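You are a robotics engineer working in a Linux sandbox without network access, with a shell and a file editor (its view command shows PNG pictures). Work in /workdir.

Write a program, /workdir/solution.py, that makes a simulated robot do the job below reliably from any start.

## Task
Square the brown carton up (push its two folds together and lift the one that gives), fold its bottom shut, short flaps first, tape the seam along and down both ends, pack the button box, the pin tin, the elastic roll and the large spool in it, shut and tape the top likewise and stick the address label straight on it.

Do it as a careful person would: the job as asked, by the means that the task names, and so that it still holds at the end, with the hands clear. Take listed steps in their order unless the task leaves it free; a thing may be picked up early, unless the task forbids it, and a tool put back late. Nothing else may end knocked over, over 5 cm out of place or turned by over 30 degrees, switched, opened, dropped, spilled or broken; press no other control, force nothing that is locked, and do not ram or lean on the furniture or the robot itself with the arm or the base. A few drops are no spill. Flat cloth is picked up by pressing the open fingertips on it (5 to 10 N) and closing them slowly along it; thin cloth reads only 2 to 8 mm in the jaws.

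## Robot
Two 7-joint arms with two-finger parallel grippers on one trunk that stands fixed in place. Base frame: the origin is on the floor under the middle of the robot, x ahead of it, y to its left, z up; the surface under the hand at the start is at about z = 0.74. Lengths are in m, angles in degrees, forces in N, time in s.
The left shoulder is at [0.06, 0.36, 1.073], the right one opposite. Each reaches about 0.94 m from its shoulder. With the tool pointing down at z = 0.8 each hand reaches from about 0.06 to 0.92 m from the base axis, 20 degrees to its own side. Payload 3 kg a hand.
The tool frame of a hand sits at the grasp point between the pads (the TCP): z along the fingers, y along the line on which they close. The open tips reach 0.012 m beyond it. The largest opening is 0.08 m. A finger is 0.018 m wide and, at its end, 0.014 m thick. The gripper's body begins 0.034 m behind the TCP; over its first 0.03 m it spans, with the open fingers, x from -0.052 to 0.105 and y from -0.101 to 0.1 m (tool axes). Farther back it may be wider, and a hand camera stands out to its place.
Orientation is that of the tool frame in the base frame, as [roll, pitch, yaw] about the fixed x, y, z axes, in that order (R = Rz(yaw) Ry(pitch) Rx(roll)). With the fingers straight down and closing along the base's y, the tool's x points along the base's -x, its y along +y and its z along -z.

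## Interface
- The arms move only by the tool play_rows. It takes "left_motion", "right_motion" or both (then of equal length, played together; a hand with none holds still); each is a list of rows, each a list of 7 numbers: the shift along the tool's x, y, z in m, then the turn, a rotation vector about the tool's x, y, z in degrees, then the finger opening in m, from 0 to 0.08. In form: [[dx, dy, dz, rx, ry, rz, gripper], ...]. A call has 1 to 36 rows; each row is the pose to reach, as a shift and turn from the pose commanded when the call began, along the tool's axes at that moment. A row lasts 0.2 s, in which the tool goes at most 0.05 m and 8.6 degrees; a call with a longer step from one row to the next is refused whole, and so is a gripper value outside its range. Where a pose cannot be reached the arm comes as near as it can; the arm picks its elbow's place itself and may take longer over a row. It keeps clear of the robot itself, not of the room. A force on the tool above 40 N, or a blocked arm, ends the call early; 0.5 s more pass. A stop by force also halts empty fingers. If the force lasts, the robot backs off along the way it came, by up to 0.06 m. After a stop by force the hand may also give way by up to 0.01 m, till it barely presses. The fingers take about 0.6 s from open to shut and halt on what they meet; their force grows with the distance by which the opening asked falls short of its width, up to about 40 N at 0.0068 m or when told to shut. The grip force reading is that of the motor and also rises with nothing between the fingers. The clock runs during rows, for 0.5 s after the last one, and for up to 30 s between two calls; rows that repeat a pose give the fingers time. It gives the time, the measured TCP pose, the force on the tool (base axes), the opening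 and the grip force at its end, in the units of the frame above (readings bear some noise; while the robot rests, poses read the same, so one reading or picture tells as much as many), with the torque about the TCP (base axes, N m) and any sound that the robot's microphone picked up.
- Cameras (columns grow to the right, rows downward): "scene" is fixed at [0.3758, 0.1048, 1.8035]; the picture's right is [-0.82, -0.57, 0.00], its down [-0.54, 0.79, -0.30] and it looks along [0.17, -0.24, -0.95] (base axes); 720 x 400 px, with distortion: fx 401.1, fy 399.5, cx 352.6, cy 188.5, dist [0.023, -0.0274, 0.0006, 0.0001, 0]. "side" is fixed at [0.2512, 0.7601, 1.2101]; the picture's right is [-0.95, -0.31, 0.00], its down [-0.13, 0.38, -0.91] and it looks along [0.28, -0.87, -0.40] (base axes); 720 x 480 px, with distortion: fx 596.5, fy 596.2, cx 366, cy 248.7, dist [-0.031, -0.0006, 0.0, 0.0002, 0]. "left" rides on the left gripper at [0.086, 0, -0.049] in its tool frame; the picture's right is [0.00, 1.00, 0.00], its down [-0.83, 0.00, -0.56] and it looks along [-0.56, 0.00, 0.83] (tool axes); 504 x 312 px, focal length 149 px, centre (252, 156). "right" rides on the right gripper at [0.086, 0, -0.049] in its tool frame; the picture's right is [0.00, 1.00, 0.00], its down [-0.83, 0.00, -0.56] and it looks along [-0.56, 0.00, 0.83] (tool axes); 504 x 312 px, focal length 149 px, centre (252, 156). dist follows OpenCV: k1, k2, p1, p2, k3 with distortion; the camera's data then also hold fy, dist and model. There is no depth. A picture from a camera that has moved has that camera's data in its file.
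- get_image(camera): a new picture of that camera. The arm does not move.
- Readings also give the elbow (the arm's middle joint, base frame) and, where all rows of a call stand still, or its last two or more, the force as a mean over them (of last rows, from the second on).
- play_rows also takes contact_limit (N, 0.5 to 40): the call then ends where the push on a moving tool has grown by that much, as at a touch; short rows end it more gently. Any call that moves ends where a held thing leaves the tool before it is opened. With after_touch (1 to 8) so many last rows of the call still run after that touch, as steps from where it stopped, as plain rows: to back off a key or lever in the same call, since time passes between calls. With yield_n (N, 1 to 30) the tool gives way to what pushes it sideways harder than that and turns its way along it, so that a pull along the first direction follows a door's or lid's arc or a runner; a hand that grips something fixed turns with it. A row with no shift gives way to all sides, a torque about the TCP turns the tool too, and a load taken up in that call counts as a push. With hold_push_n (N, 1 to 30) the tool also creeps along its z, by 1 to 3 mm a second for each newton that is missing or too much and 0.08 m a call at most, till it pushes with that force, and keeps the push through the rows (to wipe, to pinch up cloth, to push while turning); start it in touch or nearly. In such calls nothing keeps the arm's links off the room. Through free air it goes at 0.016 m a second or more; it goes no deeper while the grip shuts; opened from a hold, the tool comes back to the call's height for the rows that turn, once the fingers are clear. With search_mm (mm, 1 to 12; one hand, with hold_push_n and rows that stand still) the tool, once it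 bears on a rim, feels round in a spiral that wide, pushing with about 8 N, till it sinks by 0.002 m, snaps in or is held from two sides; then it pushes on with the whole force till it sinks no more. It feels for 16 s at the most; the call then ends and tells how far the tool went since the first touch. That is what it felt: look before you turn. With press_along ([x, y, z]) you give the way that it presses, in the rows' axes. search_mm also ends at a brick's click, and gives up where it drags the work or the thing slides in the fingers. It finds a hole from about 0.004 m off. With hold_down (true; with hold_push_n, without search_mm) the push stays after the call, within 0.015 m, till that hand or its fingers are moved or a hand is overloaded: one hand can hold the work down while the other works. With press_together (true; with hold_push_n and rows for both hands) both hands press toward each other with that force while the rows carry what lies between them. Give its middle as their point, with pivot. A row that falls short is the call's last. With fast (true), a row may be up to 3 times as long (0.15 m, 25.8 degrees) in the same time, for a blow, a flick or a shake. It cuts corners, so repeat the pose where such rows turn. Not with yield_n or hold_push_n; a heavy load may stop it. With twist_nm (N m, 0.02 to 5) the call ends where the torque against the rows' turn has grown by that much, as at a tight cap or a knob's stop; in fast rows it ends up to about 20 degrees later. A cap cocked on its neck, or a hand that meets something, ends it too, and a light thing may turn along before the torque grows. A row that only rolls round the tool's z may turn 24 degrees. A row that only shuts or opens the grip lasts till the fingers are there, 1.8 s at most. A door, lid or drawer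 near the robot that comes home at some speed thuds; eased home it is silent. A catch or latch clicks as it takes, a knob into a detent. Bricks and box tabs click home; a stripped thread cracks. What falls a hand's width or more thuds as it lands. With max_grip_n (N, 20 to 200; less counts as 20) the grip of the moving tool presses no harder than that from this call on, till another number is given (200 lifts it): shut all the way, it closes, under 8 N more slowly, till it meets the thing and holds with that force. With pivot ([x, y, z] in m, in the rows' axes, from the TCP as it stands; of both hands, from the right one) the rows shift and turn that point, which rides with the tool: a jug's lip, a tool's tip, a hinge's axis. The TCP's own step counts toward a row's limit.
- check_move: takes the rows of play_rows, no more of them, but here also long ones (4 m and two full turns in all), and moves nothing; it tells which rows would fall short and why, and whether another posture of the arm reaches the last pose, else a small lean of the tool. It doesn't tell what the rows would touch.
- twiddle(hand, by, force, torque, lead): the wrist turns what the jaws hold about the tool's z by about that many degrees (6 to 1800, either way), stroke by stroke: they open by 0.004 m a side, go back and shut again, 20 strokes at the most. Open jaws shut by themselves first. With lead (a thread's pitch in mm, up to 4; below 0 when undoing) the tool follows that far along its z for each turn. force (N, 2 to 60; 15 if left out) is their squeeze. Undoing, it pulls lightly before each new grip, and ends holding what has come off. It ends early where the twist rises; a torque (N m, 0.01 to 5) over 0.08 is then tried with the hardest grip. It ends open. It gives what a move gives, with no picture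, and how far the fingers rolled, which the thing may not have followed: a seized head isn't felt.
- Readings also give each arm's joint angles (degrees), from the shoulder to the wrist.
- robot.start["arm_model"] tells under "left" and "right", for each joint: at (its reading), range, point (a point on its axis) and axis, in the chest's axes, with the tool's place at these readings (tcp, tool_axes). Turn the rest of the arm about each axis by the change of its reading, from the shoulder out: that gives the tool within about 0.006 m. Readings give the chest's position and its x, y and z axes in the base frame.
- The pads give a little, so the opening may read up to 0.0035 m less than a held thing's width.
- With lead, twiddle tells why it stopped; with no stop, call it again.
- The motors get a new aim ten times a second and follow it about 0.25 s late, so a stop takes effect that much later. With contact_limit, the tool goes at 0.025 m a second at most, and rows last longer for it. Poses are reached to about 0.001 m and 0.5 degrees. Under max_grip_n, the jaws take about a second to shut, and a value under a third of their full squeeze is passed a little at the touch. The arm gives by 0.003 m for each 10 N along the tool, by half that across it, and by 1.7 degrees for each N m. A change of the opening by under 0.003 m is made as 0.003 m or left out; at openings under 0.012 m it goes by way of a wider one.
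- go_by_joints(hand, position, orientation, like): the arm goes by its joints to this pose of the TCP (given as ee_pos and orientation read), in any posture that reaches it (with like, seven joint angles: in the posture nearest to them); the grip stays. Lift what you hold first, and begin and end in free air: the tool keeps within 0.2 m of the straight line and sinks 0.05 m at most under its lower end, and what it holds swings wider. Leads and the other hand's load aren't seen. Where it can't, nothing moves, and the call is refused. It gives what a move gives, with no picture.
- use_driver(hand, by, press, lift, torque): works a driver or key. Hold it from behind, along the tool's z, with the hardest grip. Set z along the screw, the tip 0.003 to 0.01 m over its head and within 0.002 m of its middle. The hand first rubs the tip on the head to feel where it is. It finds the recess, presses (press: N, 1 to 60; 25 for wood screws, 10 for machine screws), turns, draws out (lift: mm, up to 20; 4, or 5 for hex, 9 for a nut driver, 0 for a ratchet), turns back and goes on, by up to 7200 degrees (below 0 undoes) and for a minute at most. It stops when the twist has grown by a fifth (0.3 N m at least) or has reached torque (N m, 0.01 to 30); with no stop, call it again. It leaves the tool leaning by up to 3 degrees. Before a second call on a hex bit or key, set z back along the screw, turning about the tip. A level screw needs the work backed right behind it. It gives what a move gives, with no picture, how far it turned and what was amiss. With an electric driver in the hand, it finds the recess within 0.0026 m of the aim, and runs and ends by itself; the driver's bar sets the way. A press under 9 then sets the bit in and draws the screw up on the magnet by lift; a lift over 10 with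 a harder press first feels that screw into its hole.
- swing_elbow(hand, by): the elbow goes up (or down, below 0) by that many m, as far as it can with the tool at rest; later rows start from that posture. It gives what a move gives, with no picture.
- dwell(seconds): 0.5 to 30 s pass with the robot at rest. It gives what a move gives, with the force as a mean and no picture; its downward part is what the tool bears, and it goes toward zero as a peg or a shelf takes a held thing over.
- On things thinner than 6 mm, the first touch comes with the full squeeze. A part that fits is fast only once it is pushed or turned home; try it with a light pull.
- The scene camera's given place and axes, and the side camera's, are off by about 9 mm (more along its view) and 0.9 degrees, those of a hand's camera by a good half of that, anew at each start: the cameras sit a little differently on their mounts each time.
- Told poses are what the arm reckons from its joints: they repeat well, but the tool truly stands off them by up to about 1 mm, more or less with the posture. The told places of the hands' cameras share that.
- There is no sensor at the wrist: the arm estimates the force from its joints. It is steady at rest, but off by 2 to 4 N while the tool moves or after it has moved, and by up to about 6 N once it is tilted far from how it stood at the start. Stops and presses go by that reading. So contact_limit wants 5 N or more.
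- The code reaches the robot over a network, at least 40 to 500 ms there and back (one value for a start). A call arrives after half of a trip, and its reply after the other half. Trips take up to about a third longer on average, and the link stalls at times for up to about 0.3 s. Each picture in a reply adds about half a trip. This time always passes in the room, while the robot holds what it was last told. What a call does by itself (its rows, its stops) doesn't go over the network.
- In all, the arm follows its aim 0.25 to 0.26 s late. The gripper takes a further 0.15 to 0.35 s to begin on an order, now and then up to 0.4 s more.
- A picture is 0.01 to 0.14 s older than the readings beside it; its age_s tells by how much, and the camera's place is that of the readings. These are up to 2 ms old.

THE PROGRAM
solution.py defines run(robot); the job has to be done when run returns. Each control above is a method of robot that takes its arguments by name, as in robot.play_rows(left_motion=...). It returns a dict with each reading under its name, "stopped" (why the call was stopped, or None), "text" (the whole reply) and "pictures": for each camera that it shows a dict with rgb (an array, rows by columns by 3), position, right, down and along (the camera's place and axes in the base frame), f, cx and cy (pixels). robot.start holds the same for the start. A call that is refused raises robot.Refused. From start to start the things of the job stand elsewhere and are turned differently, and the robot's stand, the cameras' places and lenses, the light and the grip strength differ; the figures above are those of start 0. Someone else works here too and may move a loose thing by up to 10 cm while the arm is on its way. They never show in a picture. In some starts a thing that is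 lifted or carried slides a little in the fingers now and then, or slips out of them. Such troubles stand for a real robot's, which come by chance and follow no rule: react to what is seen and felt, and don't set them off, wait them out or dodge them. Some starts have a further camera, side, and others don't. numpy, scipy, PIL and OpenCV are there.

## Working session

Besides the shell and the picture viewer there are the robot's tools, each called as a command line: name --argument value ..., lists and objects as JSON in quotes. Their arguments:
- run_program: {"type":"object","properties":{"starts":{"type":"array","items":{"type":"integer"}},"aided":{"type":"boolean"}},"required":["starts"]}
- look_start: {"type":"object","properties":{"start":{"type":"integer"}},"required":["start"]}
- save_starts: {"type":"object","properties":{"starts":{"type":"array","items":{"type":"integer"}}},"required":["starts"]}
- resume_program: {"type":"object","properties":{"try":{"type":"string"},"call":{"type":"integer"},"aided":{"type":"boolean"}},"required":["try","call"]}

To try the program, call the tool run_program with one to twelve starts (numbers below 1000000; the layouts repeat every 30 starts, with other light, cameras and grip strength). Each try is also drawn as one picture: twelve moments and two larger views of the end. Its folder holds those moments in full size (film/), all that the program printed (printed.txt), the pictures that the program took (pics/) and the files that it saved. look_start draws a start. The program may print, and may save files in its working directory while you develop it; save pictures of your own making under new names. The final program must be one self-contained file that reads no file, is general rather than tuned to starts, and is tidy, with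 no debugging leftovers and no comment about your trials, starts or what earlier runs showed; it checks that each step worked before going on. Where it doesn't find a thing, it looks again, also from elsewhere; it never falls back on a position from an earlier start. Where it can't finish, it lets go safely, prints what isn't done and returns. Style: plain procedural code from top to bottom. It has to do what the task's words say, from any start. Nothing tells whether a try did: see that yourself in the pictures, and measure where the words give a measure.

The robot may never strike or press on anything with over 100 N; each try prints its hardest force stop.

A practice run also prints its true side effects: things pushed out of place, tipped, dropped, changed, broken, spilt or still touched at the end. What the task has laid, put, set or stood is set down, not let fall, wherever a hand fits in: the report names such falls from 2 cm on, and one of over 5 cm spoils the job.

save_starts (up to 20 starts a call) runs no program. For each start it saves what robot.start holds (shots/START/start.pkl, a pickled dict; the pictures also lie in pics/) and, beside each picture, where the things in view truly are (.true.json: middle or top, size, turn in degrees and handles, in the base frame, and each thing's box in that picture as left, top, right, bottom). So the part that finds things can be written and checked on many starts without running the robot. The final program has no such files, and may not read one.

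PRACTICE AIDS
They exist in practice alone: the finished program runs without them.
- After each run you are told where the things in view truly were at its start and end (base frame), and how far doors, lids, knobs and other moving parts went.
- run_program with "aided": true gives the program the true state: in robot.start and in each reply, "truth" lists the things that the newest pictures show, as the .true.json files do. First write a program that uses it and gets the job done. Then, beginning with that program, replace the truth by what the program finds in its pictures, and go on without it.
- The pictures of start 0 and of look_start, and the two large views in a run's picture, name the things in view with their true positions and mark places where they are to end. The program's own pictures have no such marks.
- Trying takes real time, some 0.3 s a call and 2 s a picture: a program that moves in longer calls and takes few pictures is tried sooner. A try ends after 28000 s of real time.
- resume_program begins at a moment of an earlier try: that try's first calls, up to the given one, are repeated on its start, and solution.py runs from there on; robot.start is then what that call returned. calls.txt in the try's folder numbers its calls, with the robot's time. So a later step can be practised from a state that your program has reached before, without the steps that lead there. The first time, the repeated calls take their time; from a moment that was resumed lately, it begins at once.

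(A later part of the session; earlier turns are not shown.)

View /workdir/w/scene0.png

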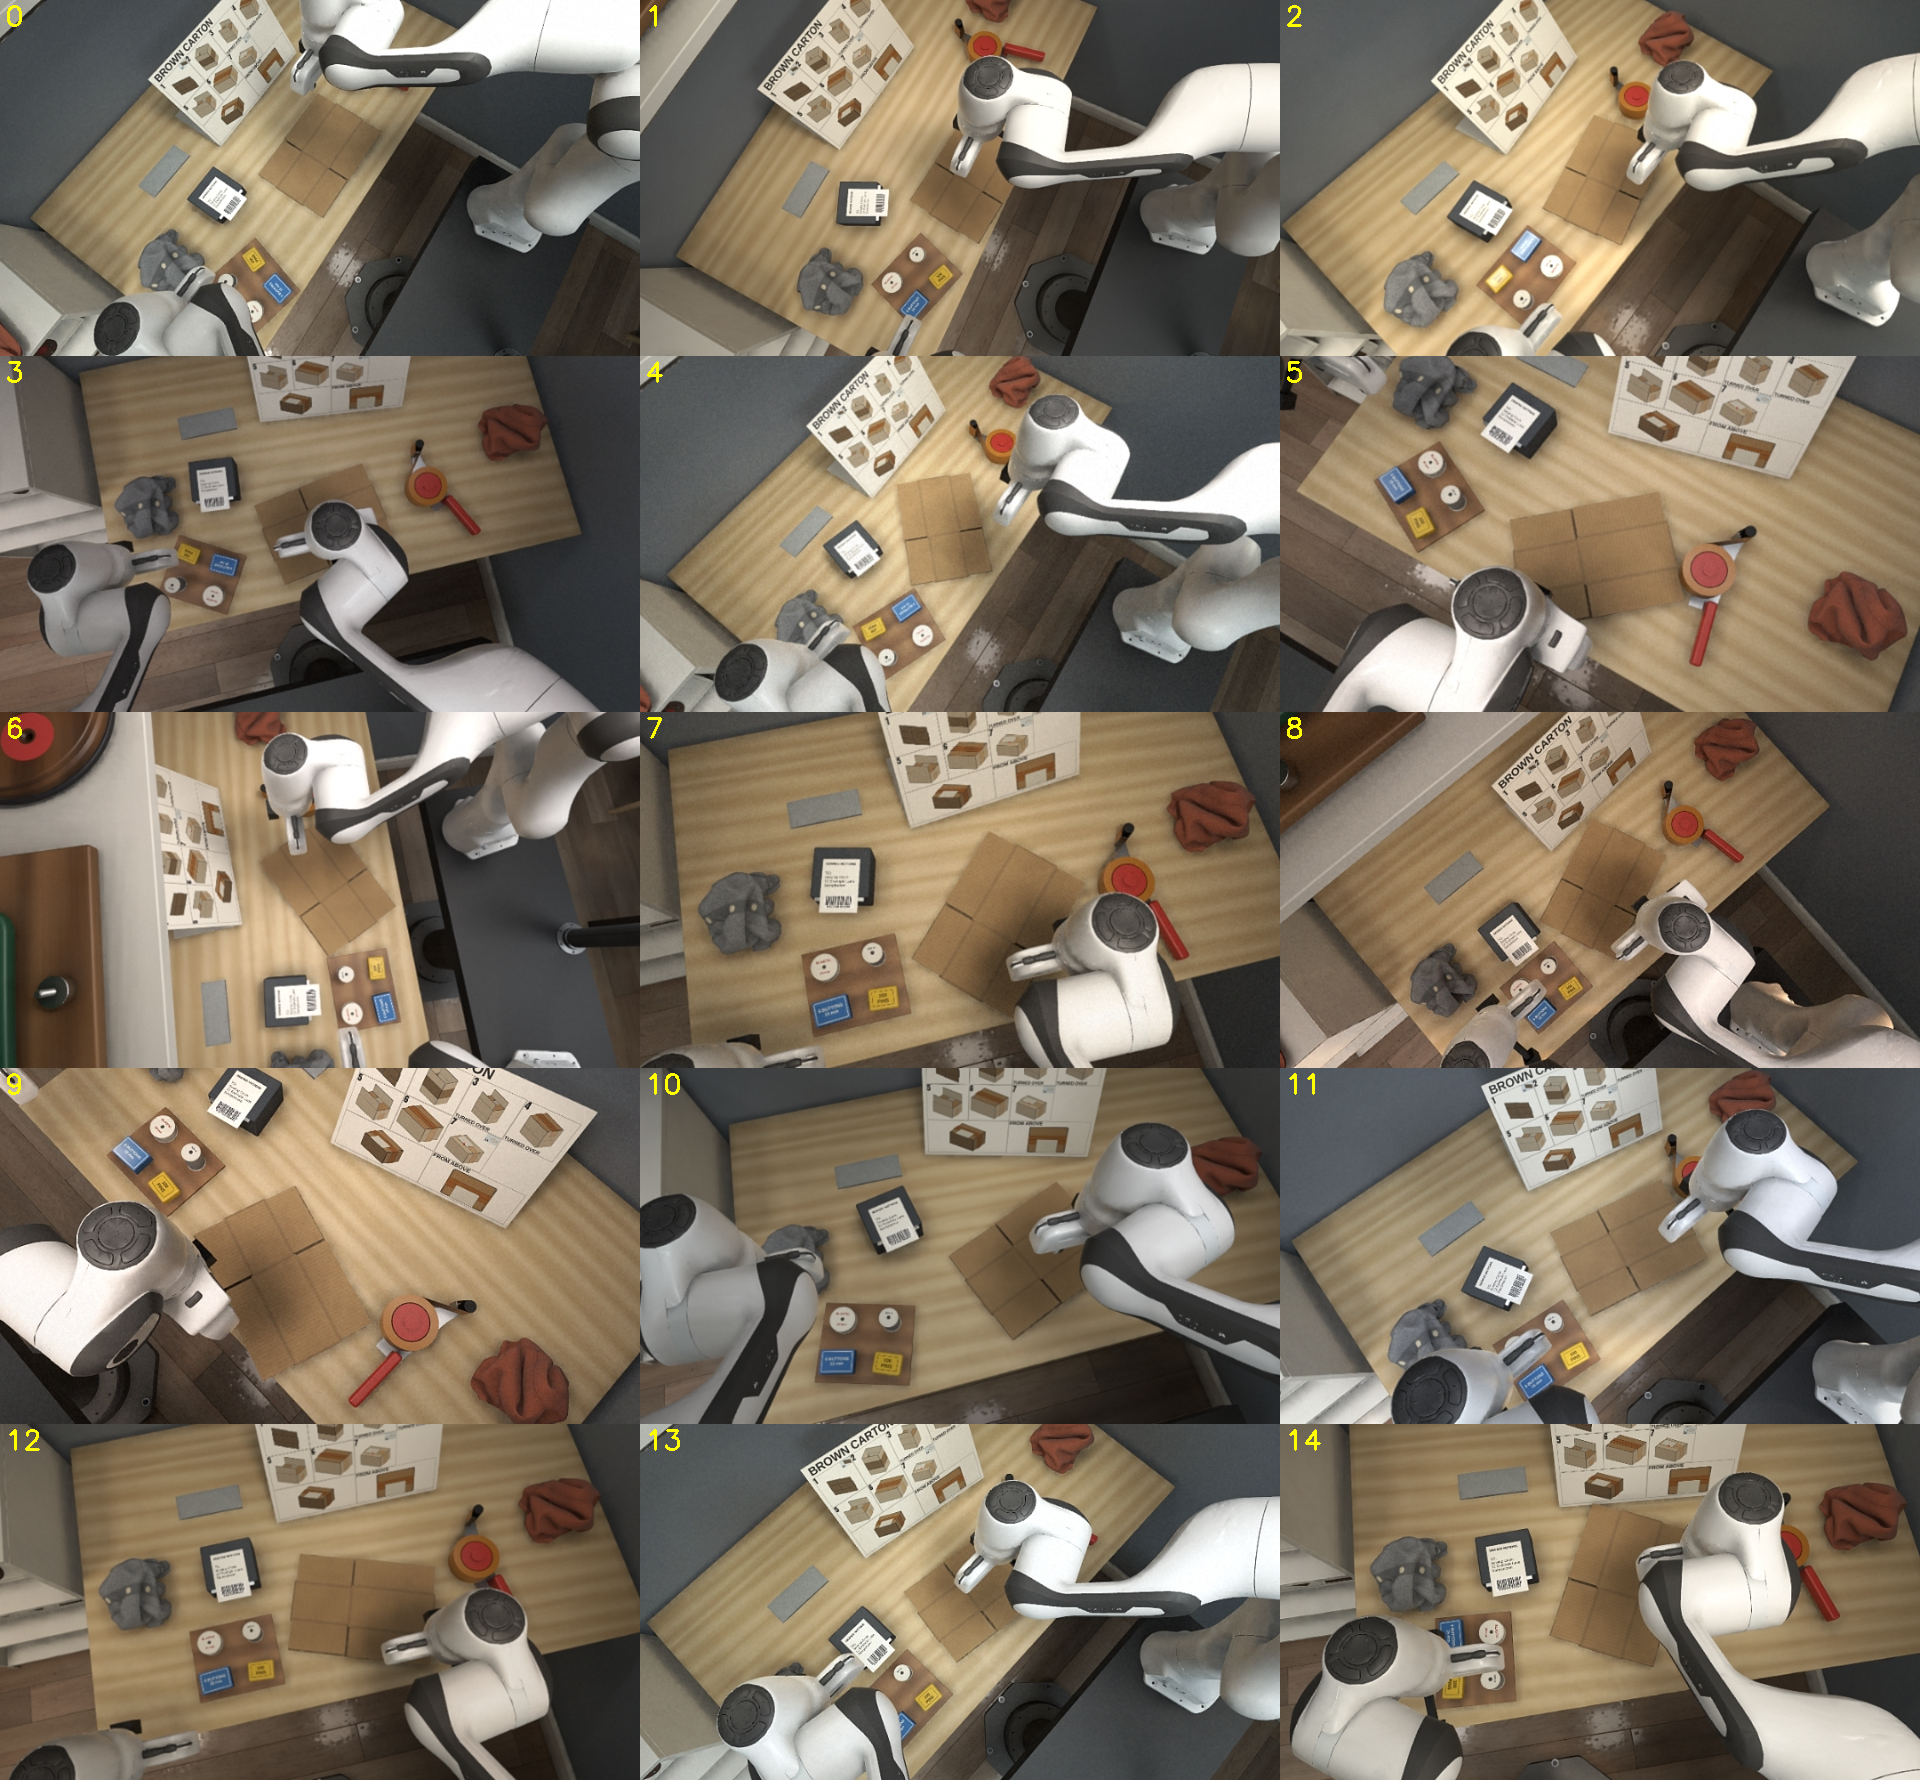

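View /workdir/w/scene1.png

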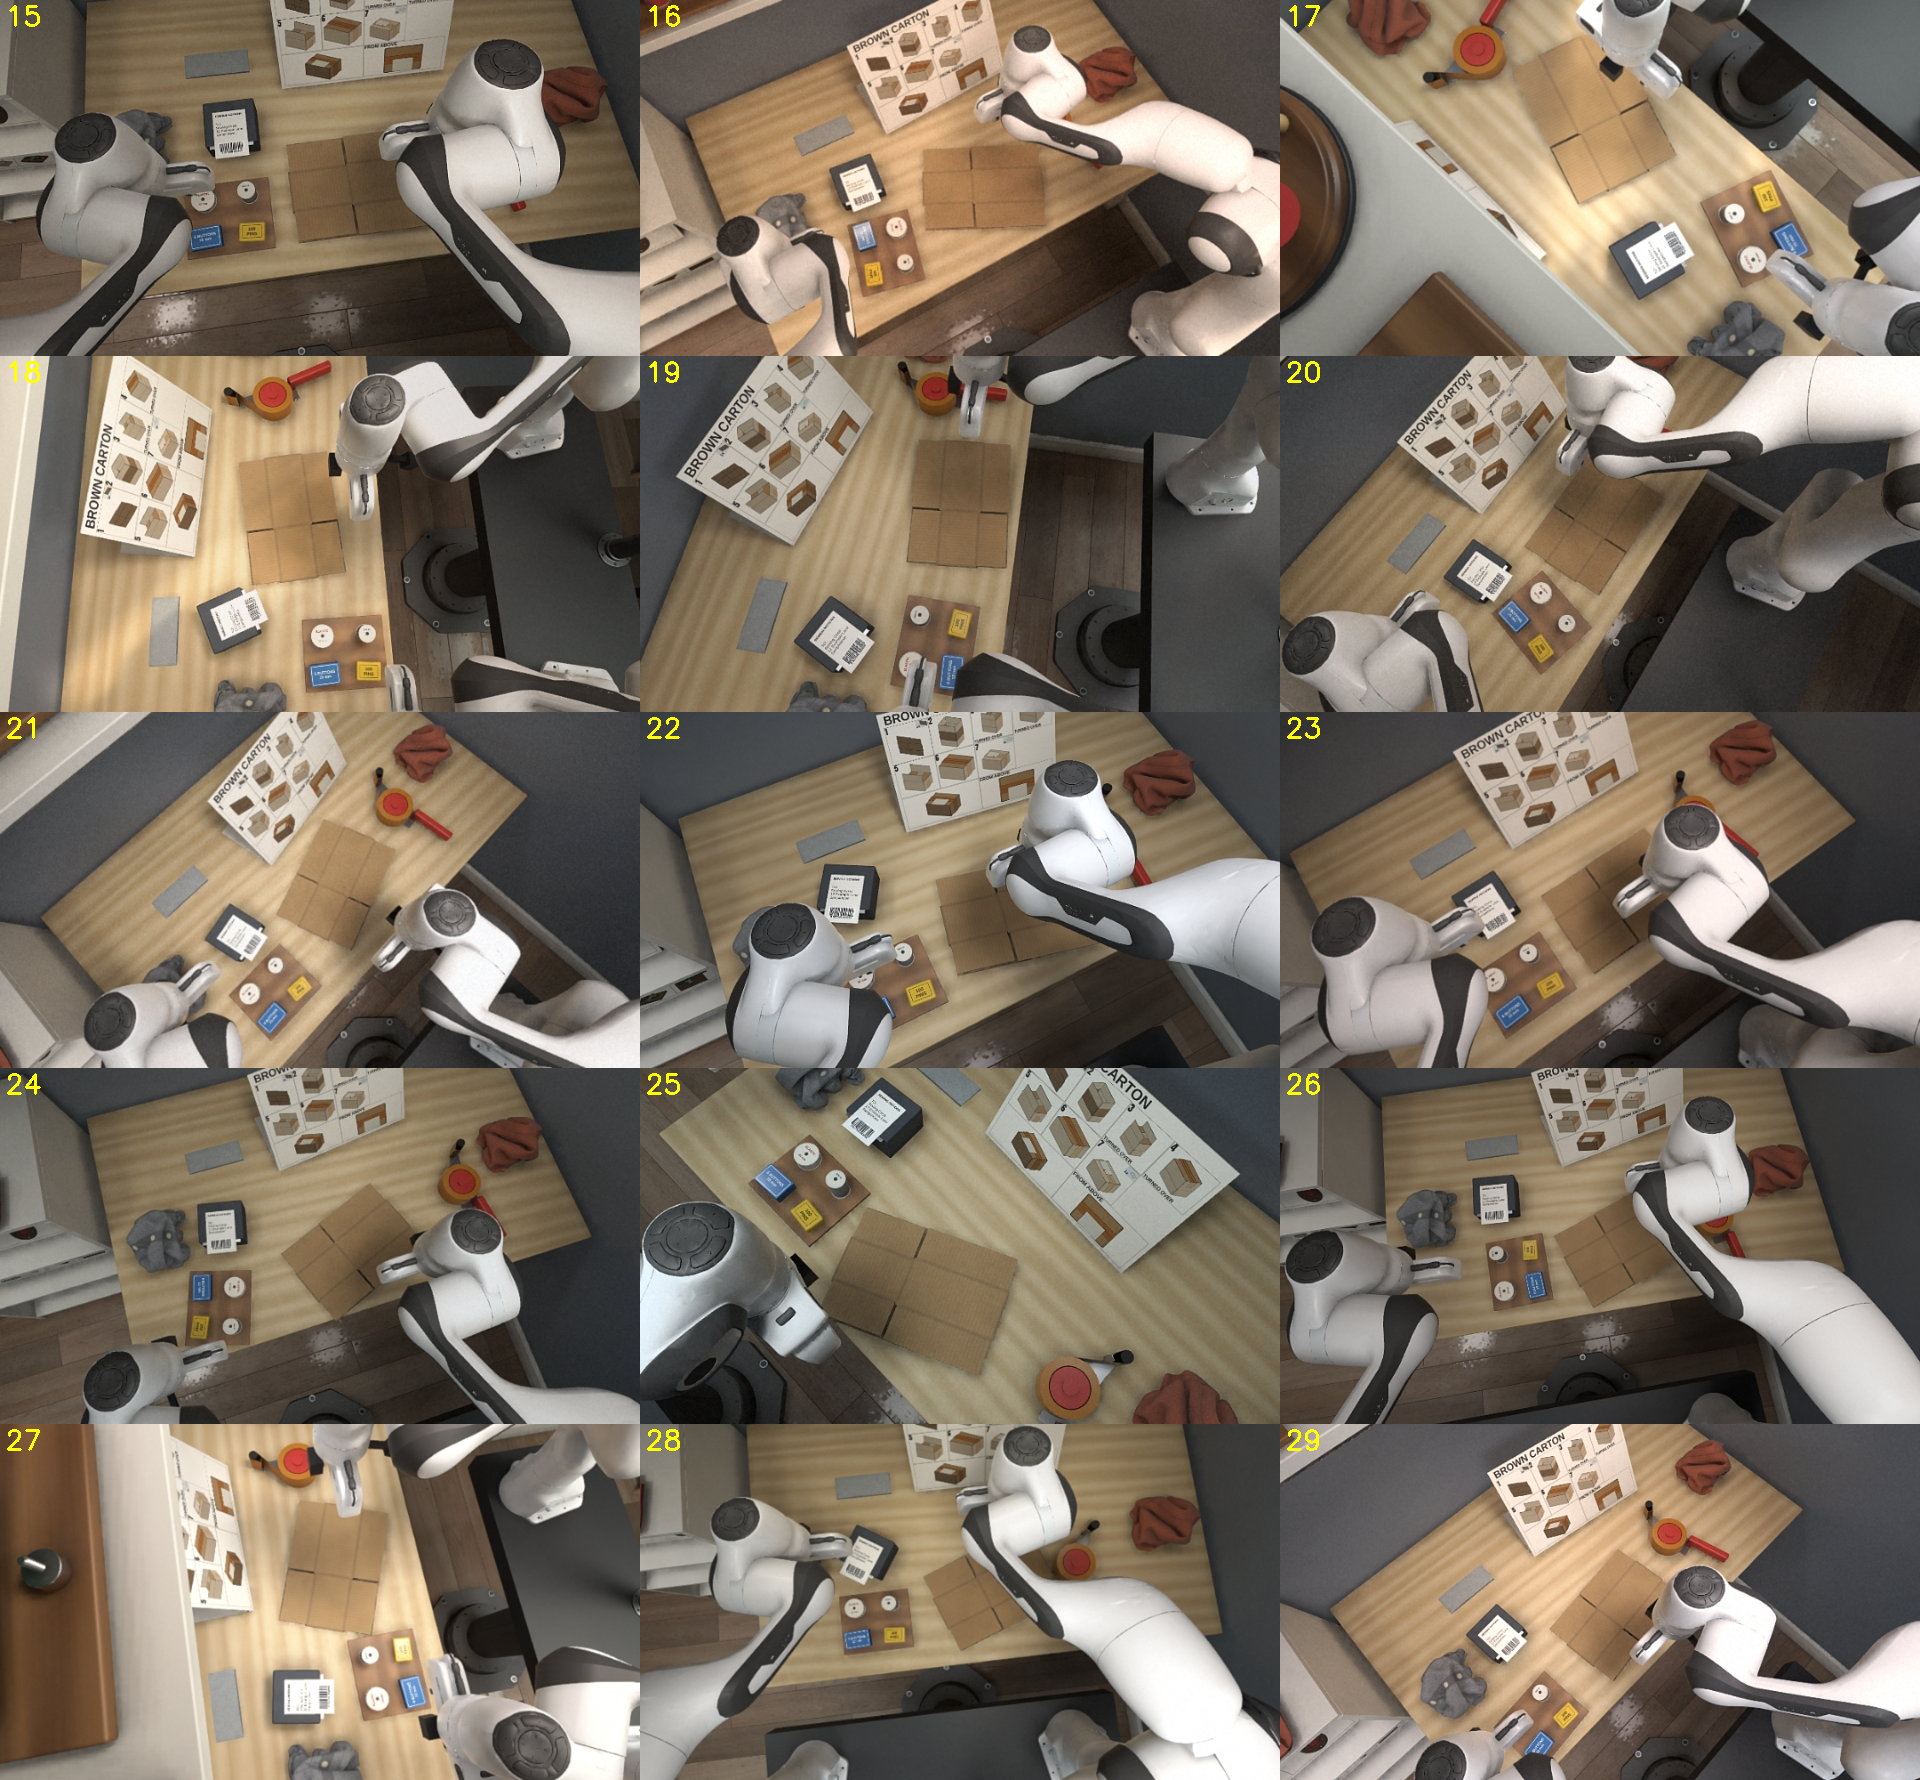

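```bash
cd /workdir; cat > /tmp/a.py <<'E'
import json,glob,pickle
names=set()
for s in range(30):
    th={}
    for f in glob.glob(f'shots/{s}/pics/*.true.json'):
        for t in json.load(open(f))['things']:
            th[t['name']]=t
    names|=set(th)
    def f(n):
        if n in th: return '%s %s'%(th[n]['centre'][:2],th[n].get('yaw'))
        return '-'
    print(s,'C',f('brown carton'),'G',f('red tape gun'),'Leaf',f('carton leaflet'),'L',f('address label'),'B',f('notions board'))
    for n in th:
        if n not in ('brown carton','red tape gun','carton leaflet','address label','notions board','button box','pin tin','elastic roll','large spool','label feeder','grey cardigan') and 'brown carton' not in n: print('    ',th[n])
print(names)
E
python3 /tmp/a.py; cat > /tmp/b.py <<'E'
import pickle,cv2,numpy as np
d=pickle.load(open(f'shots/25/start.pkl','rb'))
im=d['pictures']['scene']['rgb'][:,:,::-1]
a=cv2.resize(im[0:240,380:690],None,fx=4,fy=4,interpolation=cv2.INTER_CUBIC)
cv2.imwrite('w/a.png',a)
E
python3 /tmp/b.py
```

```text
0 C [0.58, -0.15] -90.0 G - Leaf - L [0.719, 0.07] -90.0 B [0.514, 0.213] -14.0
1 C [0.622, -0.143] -96.0 G - Leaf - L [0.841, 0.005] -64.0 B [0.626, 0.132] -107.0
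2 C [0.66, -0.128] -76.0 G - Leaf - L [0.836, 0.106] -79.0 B [0.664, 0.151] 92.0
3 C [0.576, -0.046] -81.0 G - Leaf - L [0.735, 0.158] -95.0 B [0.522, 0.248] 60.0
4 C [0.617, -0.205] -44.0 G - Leaf - L [0.797, -0.028] -103.0 B [0.578, 0.074] 68.0
5 C [0.58, -0.269] -51.0 G - Leaf - L [0.787, -0.026] -96.0 B [0.574, 0.07] -117.0
6 C [0.464, -0.192] -62.0 G [0.489, -0.536] 13.0 Leaf [0.862, -0.378] -86.0 L [0.624, 0.046] -95.0 B [0.445, 0.051] -89.0
7 C [0.651, -0.278] -44.0 G - Leaf - L [0.834, -0.014] -104.0 B [0.64, 0.0] -90.0
8 C [0.57, -0.191] -67.0 G - Leaf - L [0.645, 0.021] -92.0 B [0.49, 0.05] -90.0
9 C [0.658, -0.248] -107.0 G - Leaf - L [0.833, 0.016] -76.0 B [0.64, 0.05] -90.0
10 C [0.548, -0.129] -68.0 G - Leaf - L [0.703, 0.114] -78.0 B [0.473, 0.227] -106.0
11 C [0.635, -0.106] -103.0 G [0.609, -0.446] 18.0 Leaf - L [0.727, 0.123] -62.0 B [0.543, 0.151] -97.0
12 C [0.714, -0.152] -109.0 G [0.71, -0.52] 10.0 Leaf - L [0.819, 0.07] -90.0 B [0.64, 0.1] -90.0
13 C [0.558, -0.079] -99.0 G - Leaf - L [0.642, 0.158] -90.0 B -
14 C [0.591, -0.238] -26.0 G - Leaf - L [0.704, -0.02] -88.0 B [0.529, 0.083] 177.0
15 C [0.63, -0.15] -90.0 G - Leaf - L [0.769, 0.07] -90.0 B [0.59, 0.1] -90.0
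16 C [0.622, -0.071] -116.0 G [0.626, -0.417] 9.0 Leaf - L [0.725, 0.176] -95.0 B [0.552, 0.19] 168.0
17 C [0.6, -0.191] -111.0 G - Leaf - L [0.708, 0.047] -108.0 B [0.526, 0.173] -113.0
18 C [0.671, -0.059] -85.0 G - Leaf - L [0.804, 0.122] -68.0 B [0.558, 0.224] -179.0
19 C [0.636, -0.137] -84.0 G - Leaf - L [0.833, 0.18] -116.0 B [0.64, 0.15] -90.0
20 C [0.48, -0.15] -90.0 G - Leaf - L [0.619, 0.07] -90.0 B [0.447, 0.082] 165.0
21 C [0.609, -0.282] -71.0 G - Leaf - L [0.7, -0.041] -78.0 B [0.54, 0.0] -90.0
22 C [0.544, -0.264] -103.0 G - Leaf - L [0.701, 0.019] -118.0 B [0.49, 0.0] -90.0
23 C [0.53, -0.2] -90.0 G - Leaf - L [0.669, 0.02] -90.0 B -
24 C [0.631, -0.192] -68.0 G - Leaf - L [0.798, 0.079] -101.0 B [0.615, 0.145] 163.0
25 C [0.628, -0.256] -66.0 G - Leaf - L [0.832, -0.006] -86.0 B [0.64, 0.0] -90.0
26 C [0.552, -0.135] -70.0 G [0.572, -0.489] 10.0 Leaf - L [0.736, 0.146] -93.0 B [0.545, 0.112] 2.0
27 C [0.641, -0.184] -110.0 G - Leaf - L [0.743, 0.065] -100.0 B [0.54, 0.05] -90.0
28 C [0.474, -0.131] -70.0 G - Leaf [0.904, -0.214] -91.0 L [0.609, 0.158] -123.0 B [0.44, 0.15] -90.0
29 C [0.617, -0.158] -83.0 G - Leaf - L [0.778, 0.068] -85.0 B [0.551, 0.137] -85.0
{'brown carton back top flap', 'brown carton inside', 'brown carton right bottom flap', 'brown carton left wall', 'brown carton front top flap', 'address label', 'grey cardigan', 'pin tin', 'brown carton back bottom flap', 'brown carton front bottom flap', 'large spool', 'brown carton right wall', 'label feeder', 'carton leaflet', 'brown carton left top flap', 'notions board', 'elastic roll', 'brown carton back wall', 'brown carton left bottom flap', 'button box', 'red tape gun', 'brown carton'}
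```

View /workdir/w/a.png

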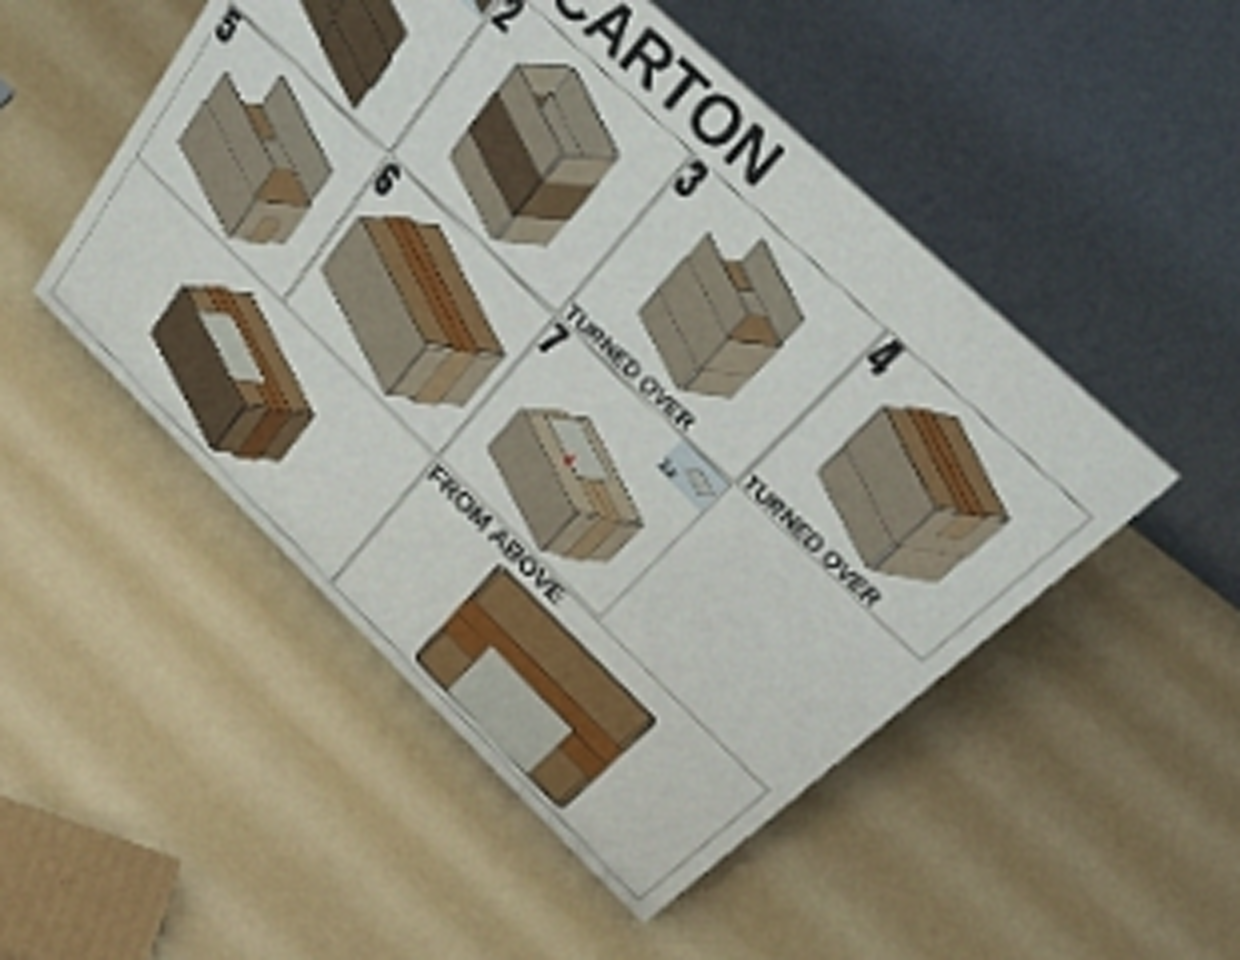

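```bash
cd /workdir; cat > solution.py <<'E'
import numpy as np, json, os, sys, time, pickle
from scipy.spatial.transform import Rotation as Rot

def pose(rep,h):
    return np.array(rep[h+'_ee_pos']), Rot.from_euler('xyz',rep[h+'_orientation'],degrees=True).as_matrix()
def frame(z,x):
    z=np.array(z,float);z/=np.linalg.norm(z);x=np.array(x,float);x-=z*(x@z);x/=np.linalg.norm(x)
    return np.c_[x,np.cross(z,x),z]
S={}
def go(robot,h,p,R,g=0.08):
    p0,R0=pose(S['r'],h)
    d=R0.T@(np.array(p)-p0); rv=np.degrees(Rot.from_matrix(R0.T@R).as_rotvec())
    n=int(max(np.linalg.norm(d)/0.04,np.linalg.norm(rv)/8,1))+1
    rows=[list(d*k/n)+list(rv*k/n)+[g] for k in range(1,n+1)]
    t=time.time()
    S['r']=robot.play_rows(**{h+'_motion':rows})
    print(h,n,'took',time.time()-t,S['r']['stopped'],pose(S['r'],h)[0],list(S['r'].keys()),list(S['r'].get('pictures',{}).keys()))
def run(robot):
    print(os.getcwd(),sys.version,os.listdir('.'),os.path.exists('/workdir/w'))
    S['r']=robot.start
    print([m for m in dir(robot) if not m.startswith('_')])
    go(robot,'right',[0.50,-0.536,0.95],frame([0,0,-1],[-1,0,0]))
    print(S['r']['text'])
    t=time.time()
    r=robot.get_image(camera='right'); print(time.time()-t, r['text']); print(r.get('truth'))
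    go(robot,'right',[0.56,-0.51,0.84],frame([0,0,-1],[-1,0,0]))
    r=robot.get_image(camera='right')
    go(robot,'right',[0.50,-0.53,0.84],frame([0,0,-1],[-1,0,0]))
    r=robot.get_image(camera='right')
    go(robot,'right',[0.58,-0.50,0.84],frame([0,0,-1],[0,-1,0]))
    r=robot.get_image(camera='right')
    go(robot,'right',[0.58,-0.50,0.84],frame([0,0,-1],[0,1,0]))
    r=robot.get_image(camera='right')
    go(robot,'right',[0.70,-0.0,0.95],frame([0,0,-1],[-1,0,0]))
    r=robot.get_image(camera='scene')
    r=robot.get_image(camera='side')
    print(robot.check_move(right_motion=[[0,0,0.1,0,0,0,0.08],[-0.5,0,0.1,0,0,0,0.08]]))
E
```

```text
(no output)
```

run_program --starts '[6]' --aided true

```text
start 6: the program ran to its end; ended at 18 s after 14 calls; force stops 0; side effects: none; picture: runs/003_start6/film.png
truly, at the start (base frame, m): brown carton middle [0.464, -0.192, 0.742], turned -62.0 degrees; button box middle [0.4, 0.102, 0.76], turned -86.0 degrees; brown carton inside top [0.424, -0.213, 0.813], turned -62.0 degrees; pin tin middle [0.402, -0.002, 0.758], turned -94.0 degrees; elastic roll middle [0.488, 0.104, 0.76], turned -89.0 degrees; large spool middle [0.49, 0.0, 0.776], turned -89.0 degrees; address label middle [0.624, 0.046, 0.815], turned -95.0 degrees; brown carton back wall middle [0.529, -0.316, 0.751], turned to 178.0 degrees (shut 90.0, open 0.0); brown carton back top flap middle [0.605, -0.276, 0.751], turned to 0.0 degrees (shut 90.0, open 0.0); brown carton back bottom flap middle [0.452, -0.356, 0.751], turned to 0.0 degrees (shut 90.0, open 0.0); red tape gun middle [0.489, -0.536, 0.769], turned 13.0 degrees; grey cardigan middle [0.645, 0.259, 0.768], its own corners (two of the hem, then the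 upper outer ends) [[0.653, 0.333, 0.743], [0.715, 0.18, 0.743], [0.644, 0.205, 0.745], [0.588, 0.261, 0.742]], the middle of its top edge [0.703, 0.287, 0.742], 16% lying open; label feeder middle [0.65, 0.043, 0.777], turned -95.0 degrees; carton leaflet middle [0.862, -0.378, 0.873], turned -86.0 degrees; notions board middle [0.445, 0.051, 0.744], turned -89.0 degrees; brown carton front top flap middle [0.54, -0.152, 0.742], turned to 0.0 degrees (shut 90.0, open 0.0)
truly, at the end (base frame, m): brown carton middle [0.464, -0.192, 0.742], turned -62.0 degrees; button box middle [0.4, 0.102, 0.76], turned -86.0 degrees; brown carton inside top [0.424, -0.213, 0.813], turned -62.0 degrees; pin tin middle [0.402, -0.002, 0.758], turned -94.0 degrees; elastic roll middle [0.488, 0.104, 0.76], turned -89.0 degrees; large spool middle [0.49, 0.0, 0.776], turned -89.0 degrees; address label middle [0.624, 0.046, 0.815], turned -95.0 degrees; label feeder middle [0.65, 0.043, 0.777], turned -95.0 degrees; small neck band middle [0.85, 0.048, 0.742], its own corners [[0.815, -0.032, 0.741], [0.881, -0.032, 0.741], [0.884, -0.031, 0.742], [0.818, -0.032, 0.743]], 56% lying open; brown carton left top flap middle [0.523, -0.127, 0.748], turned to 0.0 degrees (shut 90.0, open 0.0); brown carton front top flap middle [0.54, -0.152, 0.742], turned to 0.0 degrees (shut 90.0, open 0.0); grey cardigan middle [0.645, 0.259, 0.768], its own corners (two of the hem, then the upper outer ends) [[0.653, 0.333, 0.743], [0.715, 0.18, 0.743], [0.644, 0.205, 0.745], [0.588, 0.261, 0.742]], the middle of its top edge [0.703, 0.287, 0.742], 16% lying open; notions board middle [0.445, 0.051, 0.744], turned -89.0 degrees; brown carton back top flap middle [0.605, -0.276, 0.751], turned to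 0.0 degrees (shut 90.0, open 0.0); brown carton left wall middle [0.45, -0.166, 0.748], turned to 2.0 degrees (shut 90.0, open 0.0); brown carton back wall middle [0.529, -0.316, 0.751], turned to 178.0 degrees (shut 90.0, open 0.0)
truly, parts that move: brown carton back wall turns from 90 (shut) to 0 (open) degrees: 178 at the start, 178 to 178 on the way, 178 at the end; brown carton back top flap turns from 90 (shut) to 0 (open) degrees: 0 at the start, 0 to 0 on the way, 0 at the end; brown carton back bottom flap turns from 90 (shut) to 0 (open) degrees: 0 at the start, 0 to 0 on the way, 0 at the end; brown carton front top flap turns from 90 (shut) to 0 (open) degrees: 0 at the start, 0 to 0 on the way, 0 at the end; brown carton front bottom flap turns from 90 (shut) to 0 (open) degrees: 0 at the start, 0 to 0 on the way, 0 at the end; brown carton right bottom flap turns from 90 (shut) to 0 (open) degrees: -0 at the start, -0 to -0 on the way, -0 at the end; brown carton right wall turns from 90 (shut) to 0 (open) degrees: 2 at the start, 2 to 2 on the way, 2 at the end; brown carton right top flap turns from 90 (shut) to 0 (open) degrees: -0 at the start, -0 to -0 on the way, -0 at the end
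'yaw': -94.0, 'tilt': 0, 'foot_top_z': [0.748, 0.768]}, {'name': 'elastic roll', 'centre': [0.488, 0.104, 0.76], 'size': [0.054, 0.054, 0.024], 'yaw': -89.0, 'tilt': 0, 'foot_top_z': [0.748, 0.772]}, {'name': 'large spool', 'centre': [0.49, 0.0, 0.776], 'size': [0.04, 0.04, 0.056], 'yaw': -89.0, 'tilt': 0, 'foot_top_z': [0.748, 0.804]}, {'name': 'address label', 'centre': [0.624, 0.046, 0.815], 'size': [0.076, 0.114, 0.0], 'yaw': -95.0, 'tilt': 0, 'foot_top_z': [0.814, 0.816]}, {'name': 'label feeder', 'centre': [0.65, 0.043, 0.777], 'size': [0.12, 0.118, 0.075], 'yaw': -95.0, 'tilt': 0, 'foot_top_z': [0.74, 0.815]}, {'name': 'small neck band', 'centre': [0.85, 0.048, 0.742], 'corners': [[0.818, 0.133, 0.741], [0.815, -0.032, 0.741], [0.884, -0.031, 0.742], [0.884, 0.133, 0.741]], 'top_z': 0.743, 'own_corners': [[0.815, -0.032, 0.741], [0.881, -0.032, 0.741], [0.884, -0.031, 0.742], [0.818, -0.032, 0.743]], 'lies_open': 0.56}, {'name': 'brown carton left top flap', 'centre': [0.523, -0.127, 0.748], 'handles': [[0.547, -0.115, 0.748]], 'moves': 'turns', 'axis': [-0.46, 0.89, -0.03], 'pivot': [0.491, -0.144, 0.748], 'now': 0.0, 'shut_open': [90.0, 0.0]}, {'name': 'brown carton front top flap', 'centre': [0.54, -0.152, 0.742], 'handles': [[0.565, -0.14, 0.742]], 'moves': 'turns', 'axis': [0.46, -0.89, 0.0], 'pivot': [0.509, -0.169, 0.742], 'now': 0.0, 'shut_open': [90.0, 0.0]}, {'name': 'grey cardigan', 'centre': [0.645, 0.259, 0.768], 'corners': [[0.57, 0.192, 0.745], [0.709, 0.174, 0.743], [0.713, 0.291, 0.748], [0.558, 0.297, 0.776]], 'top_z': 0.832, 'own_corners': [[0.653, 0.333, 0.743], [0.715, 0.18, 0.743], [0.644, 0.205, 0.745], [0.588, 0.261, 0.742]], 'lies_open': 0.16, 'neck': [0.703, 0.287, 0.742]}, {'name': 'notions board', 'centre': [0.445, 0.051, 0.744], 'size':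 [0.2, 0.17, 0.008], 'yaw': -89.0, 'tilt': 0, 'foot_top_z': [0.74, 0.748]}, {'name': 'brown carton back top flap', 'centre': [0.605, -0.276, 0.751], 'handles': [[0.629, -0.264, 0.751]], 'moves': 'turns', 'axis': [-0.46, 0.89, 0.0], 'pivot': [0.574, -0.293, 0.751], 'now': 0.0, 'shut_open': [90.0, 0.0]}, {'name': 'brown carton left wall', 'centre': [0.45, -0.166, 0.748], 'moves': 'turns', 'axis': [-0.89, -0.46, 0.0], 'pivot': [0.482, -0.228, 0.749], 'now': 2.0, 'shut_open': [90.0, 0.0]}, {'name': 'brown carton back wall', 'centre': [0.529, -0.316, 0.751], 'moves': 'turns', 'axis': [-0.89, -0.46, 0.0], 'pivot': [0.575, -0.405, 0.749], 'now': 178.0, 'shut_open': [90.0, 0.0]}], 'pictures': {}}
```

```bash
cd /workdir/runs/003_start6; ls -R . | head -60; cut -c1-700 printed.txt; cat calls.txt | cut -c1-200
```

```text
.:
calls.txt
film
film.png
pics
printed.txt
solution.py

./film:
00_0s.png
01_0s.png
02_8s.png
03_8s.png
04_8s.png
05_14s.png
06_14s.png
07_18s.png
08_18s.png
09_18s.png
10_18s.png
11_18s.png

./pics:
000_left.json
000_left.png
000_right.json
000_right.png
000_scene.json
000_scene.png
000_side.json
000_side.png
002_right.json
002_right.png
004_right.json
004_right.png
006_right.json
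006_right.png
009_right.json
009_right.png
012_right.json
012_right.png
014_scene.json
014_scene.png
015_side.json
015_side.png
/workdir/runs/003_start6 3.13.15 (main, Aug  5 2026, 12:25:43) [GCC 15.3.0] ['.link', 'solution.py', 'printed.txt', 'pics'] True
['Refused', 'start']
right 5 took 2.472602605819702 None [ 0.4993 -0.5365  0.9501] ['stopped', 'text', 'time', 'left_ee_pos', 'left_orientation', 'left_force', 'left_ft_torque', 'left_width', 'left_finger_force', 'left_joint angles', 'left_elbow', 'right_ee_pos', 'right_orientation', 'right_force', 'right_ft_torque', 'right_width', 'right_finger_force', 'right_joint angles', 'right_elbow', "right joints allow a turn about the tool's z of", 'chest position', 'chest axes', 'truth', 'pictures'] []
time: 1.8
left_ee_pos: [0.5301, 0.1726, 1.0522]
left_orientation: [180.0, 0.0, -180.0]
left_force: [0.2, -1.9, -0.2]
left_ft_torque: [0.17, -0.01, 0.0]
left_width: 0.08
left_finger_force: 0.1
left_joint angles: [15.5, -5.9, 6.0, 128.3, 0.7, 57.5, 21.2]
left_elbow: [0.1049, 0.3381, 1.3962]
right_ee_pos: [0.4993, -0.5365, 0.9501]
right_orientation: [179.9, 0.0, 180.0]
right_force: [-1.4, 0.4, 0.3]
right_ft_torque: [-0.18, -0.19, 0.12]
right_width: 0.08
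right_finger_force: 0.2
right_joint angles: [-11.4, -2.2, -10.5, 141.0, -0.5, 41.2, -21.5]
right_elbow: [0.125, -0.3883, 1.392]
right joints allow a turn about the tool's z of: [140.0, -180.0]
chest position: [-0.0001, -0.0002, 1.073]
chest axes: [[1.0, -0.0001, 0.0], [0.0001, 1.0, 0.0001], [0.0, -0.0001, 1.0]]
1.0419049263000488 taken
[{'name': 'brown carton', 'centre': [0.464, -0.192, 0.742], 'size': [0.2, 0.101, 0.004], 'yaw': -62.0, 'tilt': 0, 'foot_top_z': [0.74, 0.743]}, {'name': 'button box', 'centre': [0.4, 0.102, 0.76], 'size': [0.07, 0.048, 0.024], 'yaw': -86.0, 'tilt': 0, 'foot_top_z': [0.748, 0.772]}, {'name': 'brown carton inside', 'top': [0.424, -0.213, 0.813], 'size': [0.188, 0.128], 'yaw': -62.0}, {'name': 'pin tin', 'centre': [0.402, -0.002, 0.758], 'size': [0.06, 0.044, 0.02], 'yaw': -94.0, 'tilt': 0, 'foot_top_z': [0.748, 0.768]}, {'name': 'elastic roll', 'centre': [0.488, 0.104, 0.76], 'size': [0.054, 0.054, 0.024], 'yaw': -89.0, 'tilt': 0, 'foot_top_z': [0.748, 0.772]}, {'name': 'large spool', 'centre'
right 4 took 1.9469358921051025 None [ 0.5605 -0.5098  0.8405] ['stopped', 'text', 'time', 'left_ee_pos', 'left_orientation', 'left_force', 'left_ft_torque', 'left_width', 'left_finger_force', 'left_joint angles', 'left_elbow', 'right_ee_pos', 'right_orientation', 'right_force', 'right_ft_torque', 'right_width', 'right_finger_force', 'right_joint angles', 'right_elbow', "right joints allow a turn about the tool's z of", 'chest position', 'chest axes', 'truth', 'pictures'] []
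right 2 took 1.5330379009246826 None [ 0.4992 -0.5301  0.839 ] ['stopped', 'text', 'time', 'left_ee_pos', 'left_orientation', 'left_force', 'left_ft_torque', 'left_width', 'left_finger_force', 'left_joint angles', 'left_elbow', 'right_ee_pos', 'right_orientation', 'right_force', 'right_ft_torque', 'right_width', 'right_finger_force', 'right_joint angles', 'right_elbow', "right joints allow a turn about the tool's z of", 'chest position', 'chest axes', 'truth', 'pictures'] []
right 12 took 3.851968288421631 None [ 0.5812 -0.5007  0.8403] ['stopped', 'text', 'time', 'left_ee_pos', 'left_orientation', 'left_force', 'left_ft_torque', 'left_width', 'left_finger_force', 'left_joint angles', 'left_elbow', 'right_ee_pos', 'right_orientation', 'right_force', 'right_ft_torque', 'right_width', 'right_finger_force', 'right_joint angles', 'right_elbow', "right joints allow a turn about the tool's z of", 'chest position', 'chest axes', 'truth', 'pictures'] []
right 23 took 6.478600263595581 None [ 0.58   -0.4998  0.8395] ['stopped', 'text', 'time', 'left_ee_pos', 'left_orientation', 'left_force', 'left_ft_torque', 'left_width', 'left_finger_force', 'left_joint angles', 'left_elbow', 'right_ee_pos', 'right_orientation', 'right_force', 'right_ft_torque', 'right_width', 'right_finger_force', 'right_joint angles', 'right_elbow', "right joints allow a turn about the tool's z of", 'chest position', 'chest axes', 'truth', 'pictures'] []
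right 14 took 4.4618964195251465 None [6.989e-01 9.000e-04 9.503e-01] ['stopped', 'text', 'time', 'left_ee_pos', 'left_orientation', 'left_force', 'left_ft_torque', 'left_width', 'left_finger_force', 'left_joint angles', 'left_elbow', 'right_ee_pos', 'right_orientation', 'right_force', 'right_ft_torque', 'right_width', 'right_finger_force', 'right_joint angles', 'right_elbow', "right joints allow a turn about the tool's z of", 'chest position', 'chest axes', 'truth', 'pictures'] []
{'stopped': None, 'text': 'right hand would fall short: row 2 (row 2: the arm is stretched; short by 0.417 m and 0.0 degrees; no clear posture reaches the last pose from here)', 'right hand would fall short': 'row 2 (row 2: the arm is stretched; short by 0.417 m and 0.0 degrees; no clear posture reaches the last pose from here)', 'truth': [{'name': 'brown carton', 'centre': [0.464, -0.192, 0.742], 'size': [0.2, 0.101, 0.004], 'yaw': -62.0, 'tilt': 0, 'foot_top_z': [0.74, 0.743]}, {'name': 'button box', 'centre': [0.4, 0.102, 0.76], 'size': [0.07, 0.048, 0.024], 'yaw': -86.0, 'tilt': 0, 'foot_top_z': [0.748, 0.772]}, {'name': 'brown carton inside', 'top': [0.424, -0.213, 0.813], 'size': [0.18
1 1.8 s play_rows
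2 1.9 s get_image
3 3.5 s play_rows
4 3.6 s get_image
5 4.8 s play_rows
6 5.0 s get_image
7 8.1 s play_rows
8 8.2 s get_image
9 13.6 s play_rows
10 13.8 s get_image
11 17.4 s play_rows
12 17.5 s get_image
13 17.8 s get_image
14 18.0 s check_move
```

```bash
cd /workdir; cat > w/mont.py <<'E'
import sys,cv2,numpy as np
# usage: mont.py out ncols scale files...
out=sys.argv[1];nc=int(sys.argv[2]);sc=float(sys.argv[3])
ims=[]
for f in sys.argv[4:]:
    crop=None
    if '@' in f:
        f,c=f.split('@');crop=[int(v) for v in c.split(',')]
    im=cv2.imread(f)
    if crop: im=im[crop[1]:crop[3],crop[0]:crop[2]]
    im=cv2.resize(im,None,fx=sc,fy=sc,interpolation=cv2.INTER_CUBIC if sc>1 else cv2.INTER_AREA)
    cv2.putText(im,f.split('/')[-1][:-4],(3,14),0,0.5,(0,255,255),1)
    ims.append(im)
H=max(i.shape[0] for i in ims);W=max(i.shape[1] for i in ims)
nr=(len(ims)+nc-1)//nc
M=np.zeros((nr*H,nc*W,3),np.uint8)
for k,i in enumerate(ims): M[k//nc*H:k//nc*H+i.shape[0],k%nc*W:k%nc*W+i.shape[1]]=i
cv2.imwrite(out,M)
E
cd runs/003_start6/pics; python3 ../../../w/mont.py /workdir/w/a.png 2 1.9 002_right.png 004_right.png 006_right.png 009_right.png 012_right.png 015_side.png@100,100,604,412
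```

```text
(no output)
```

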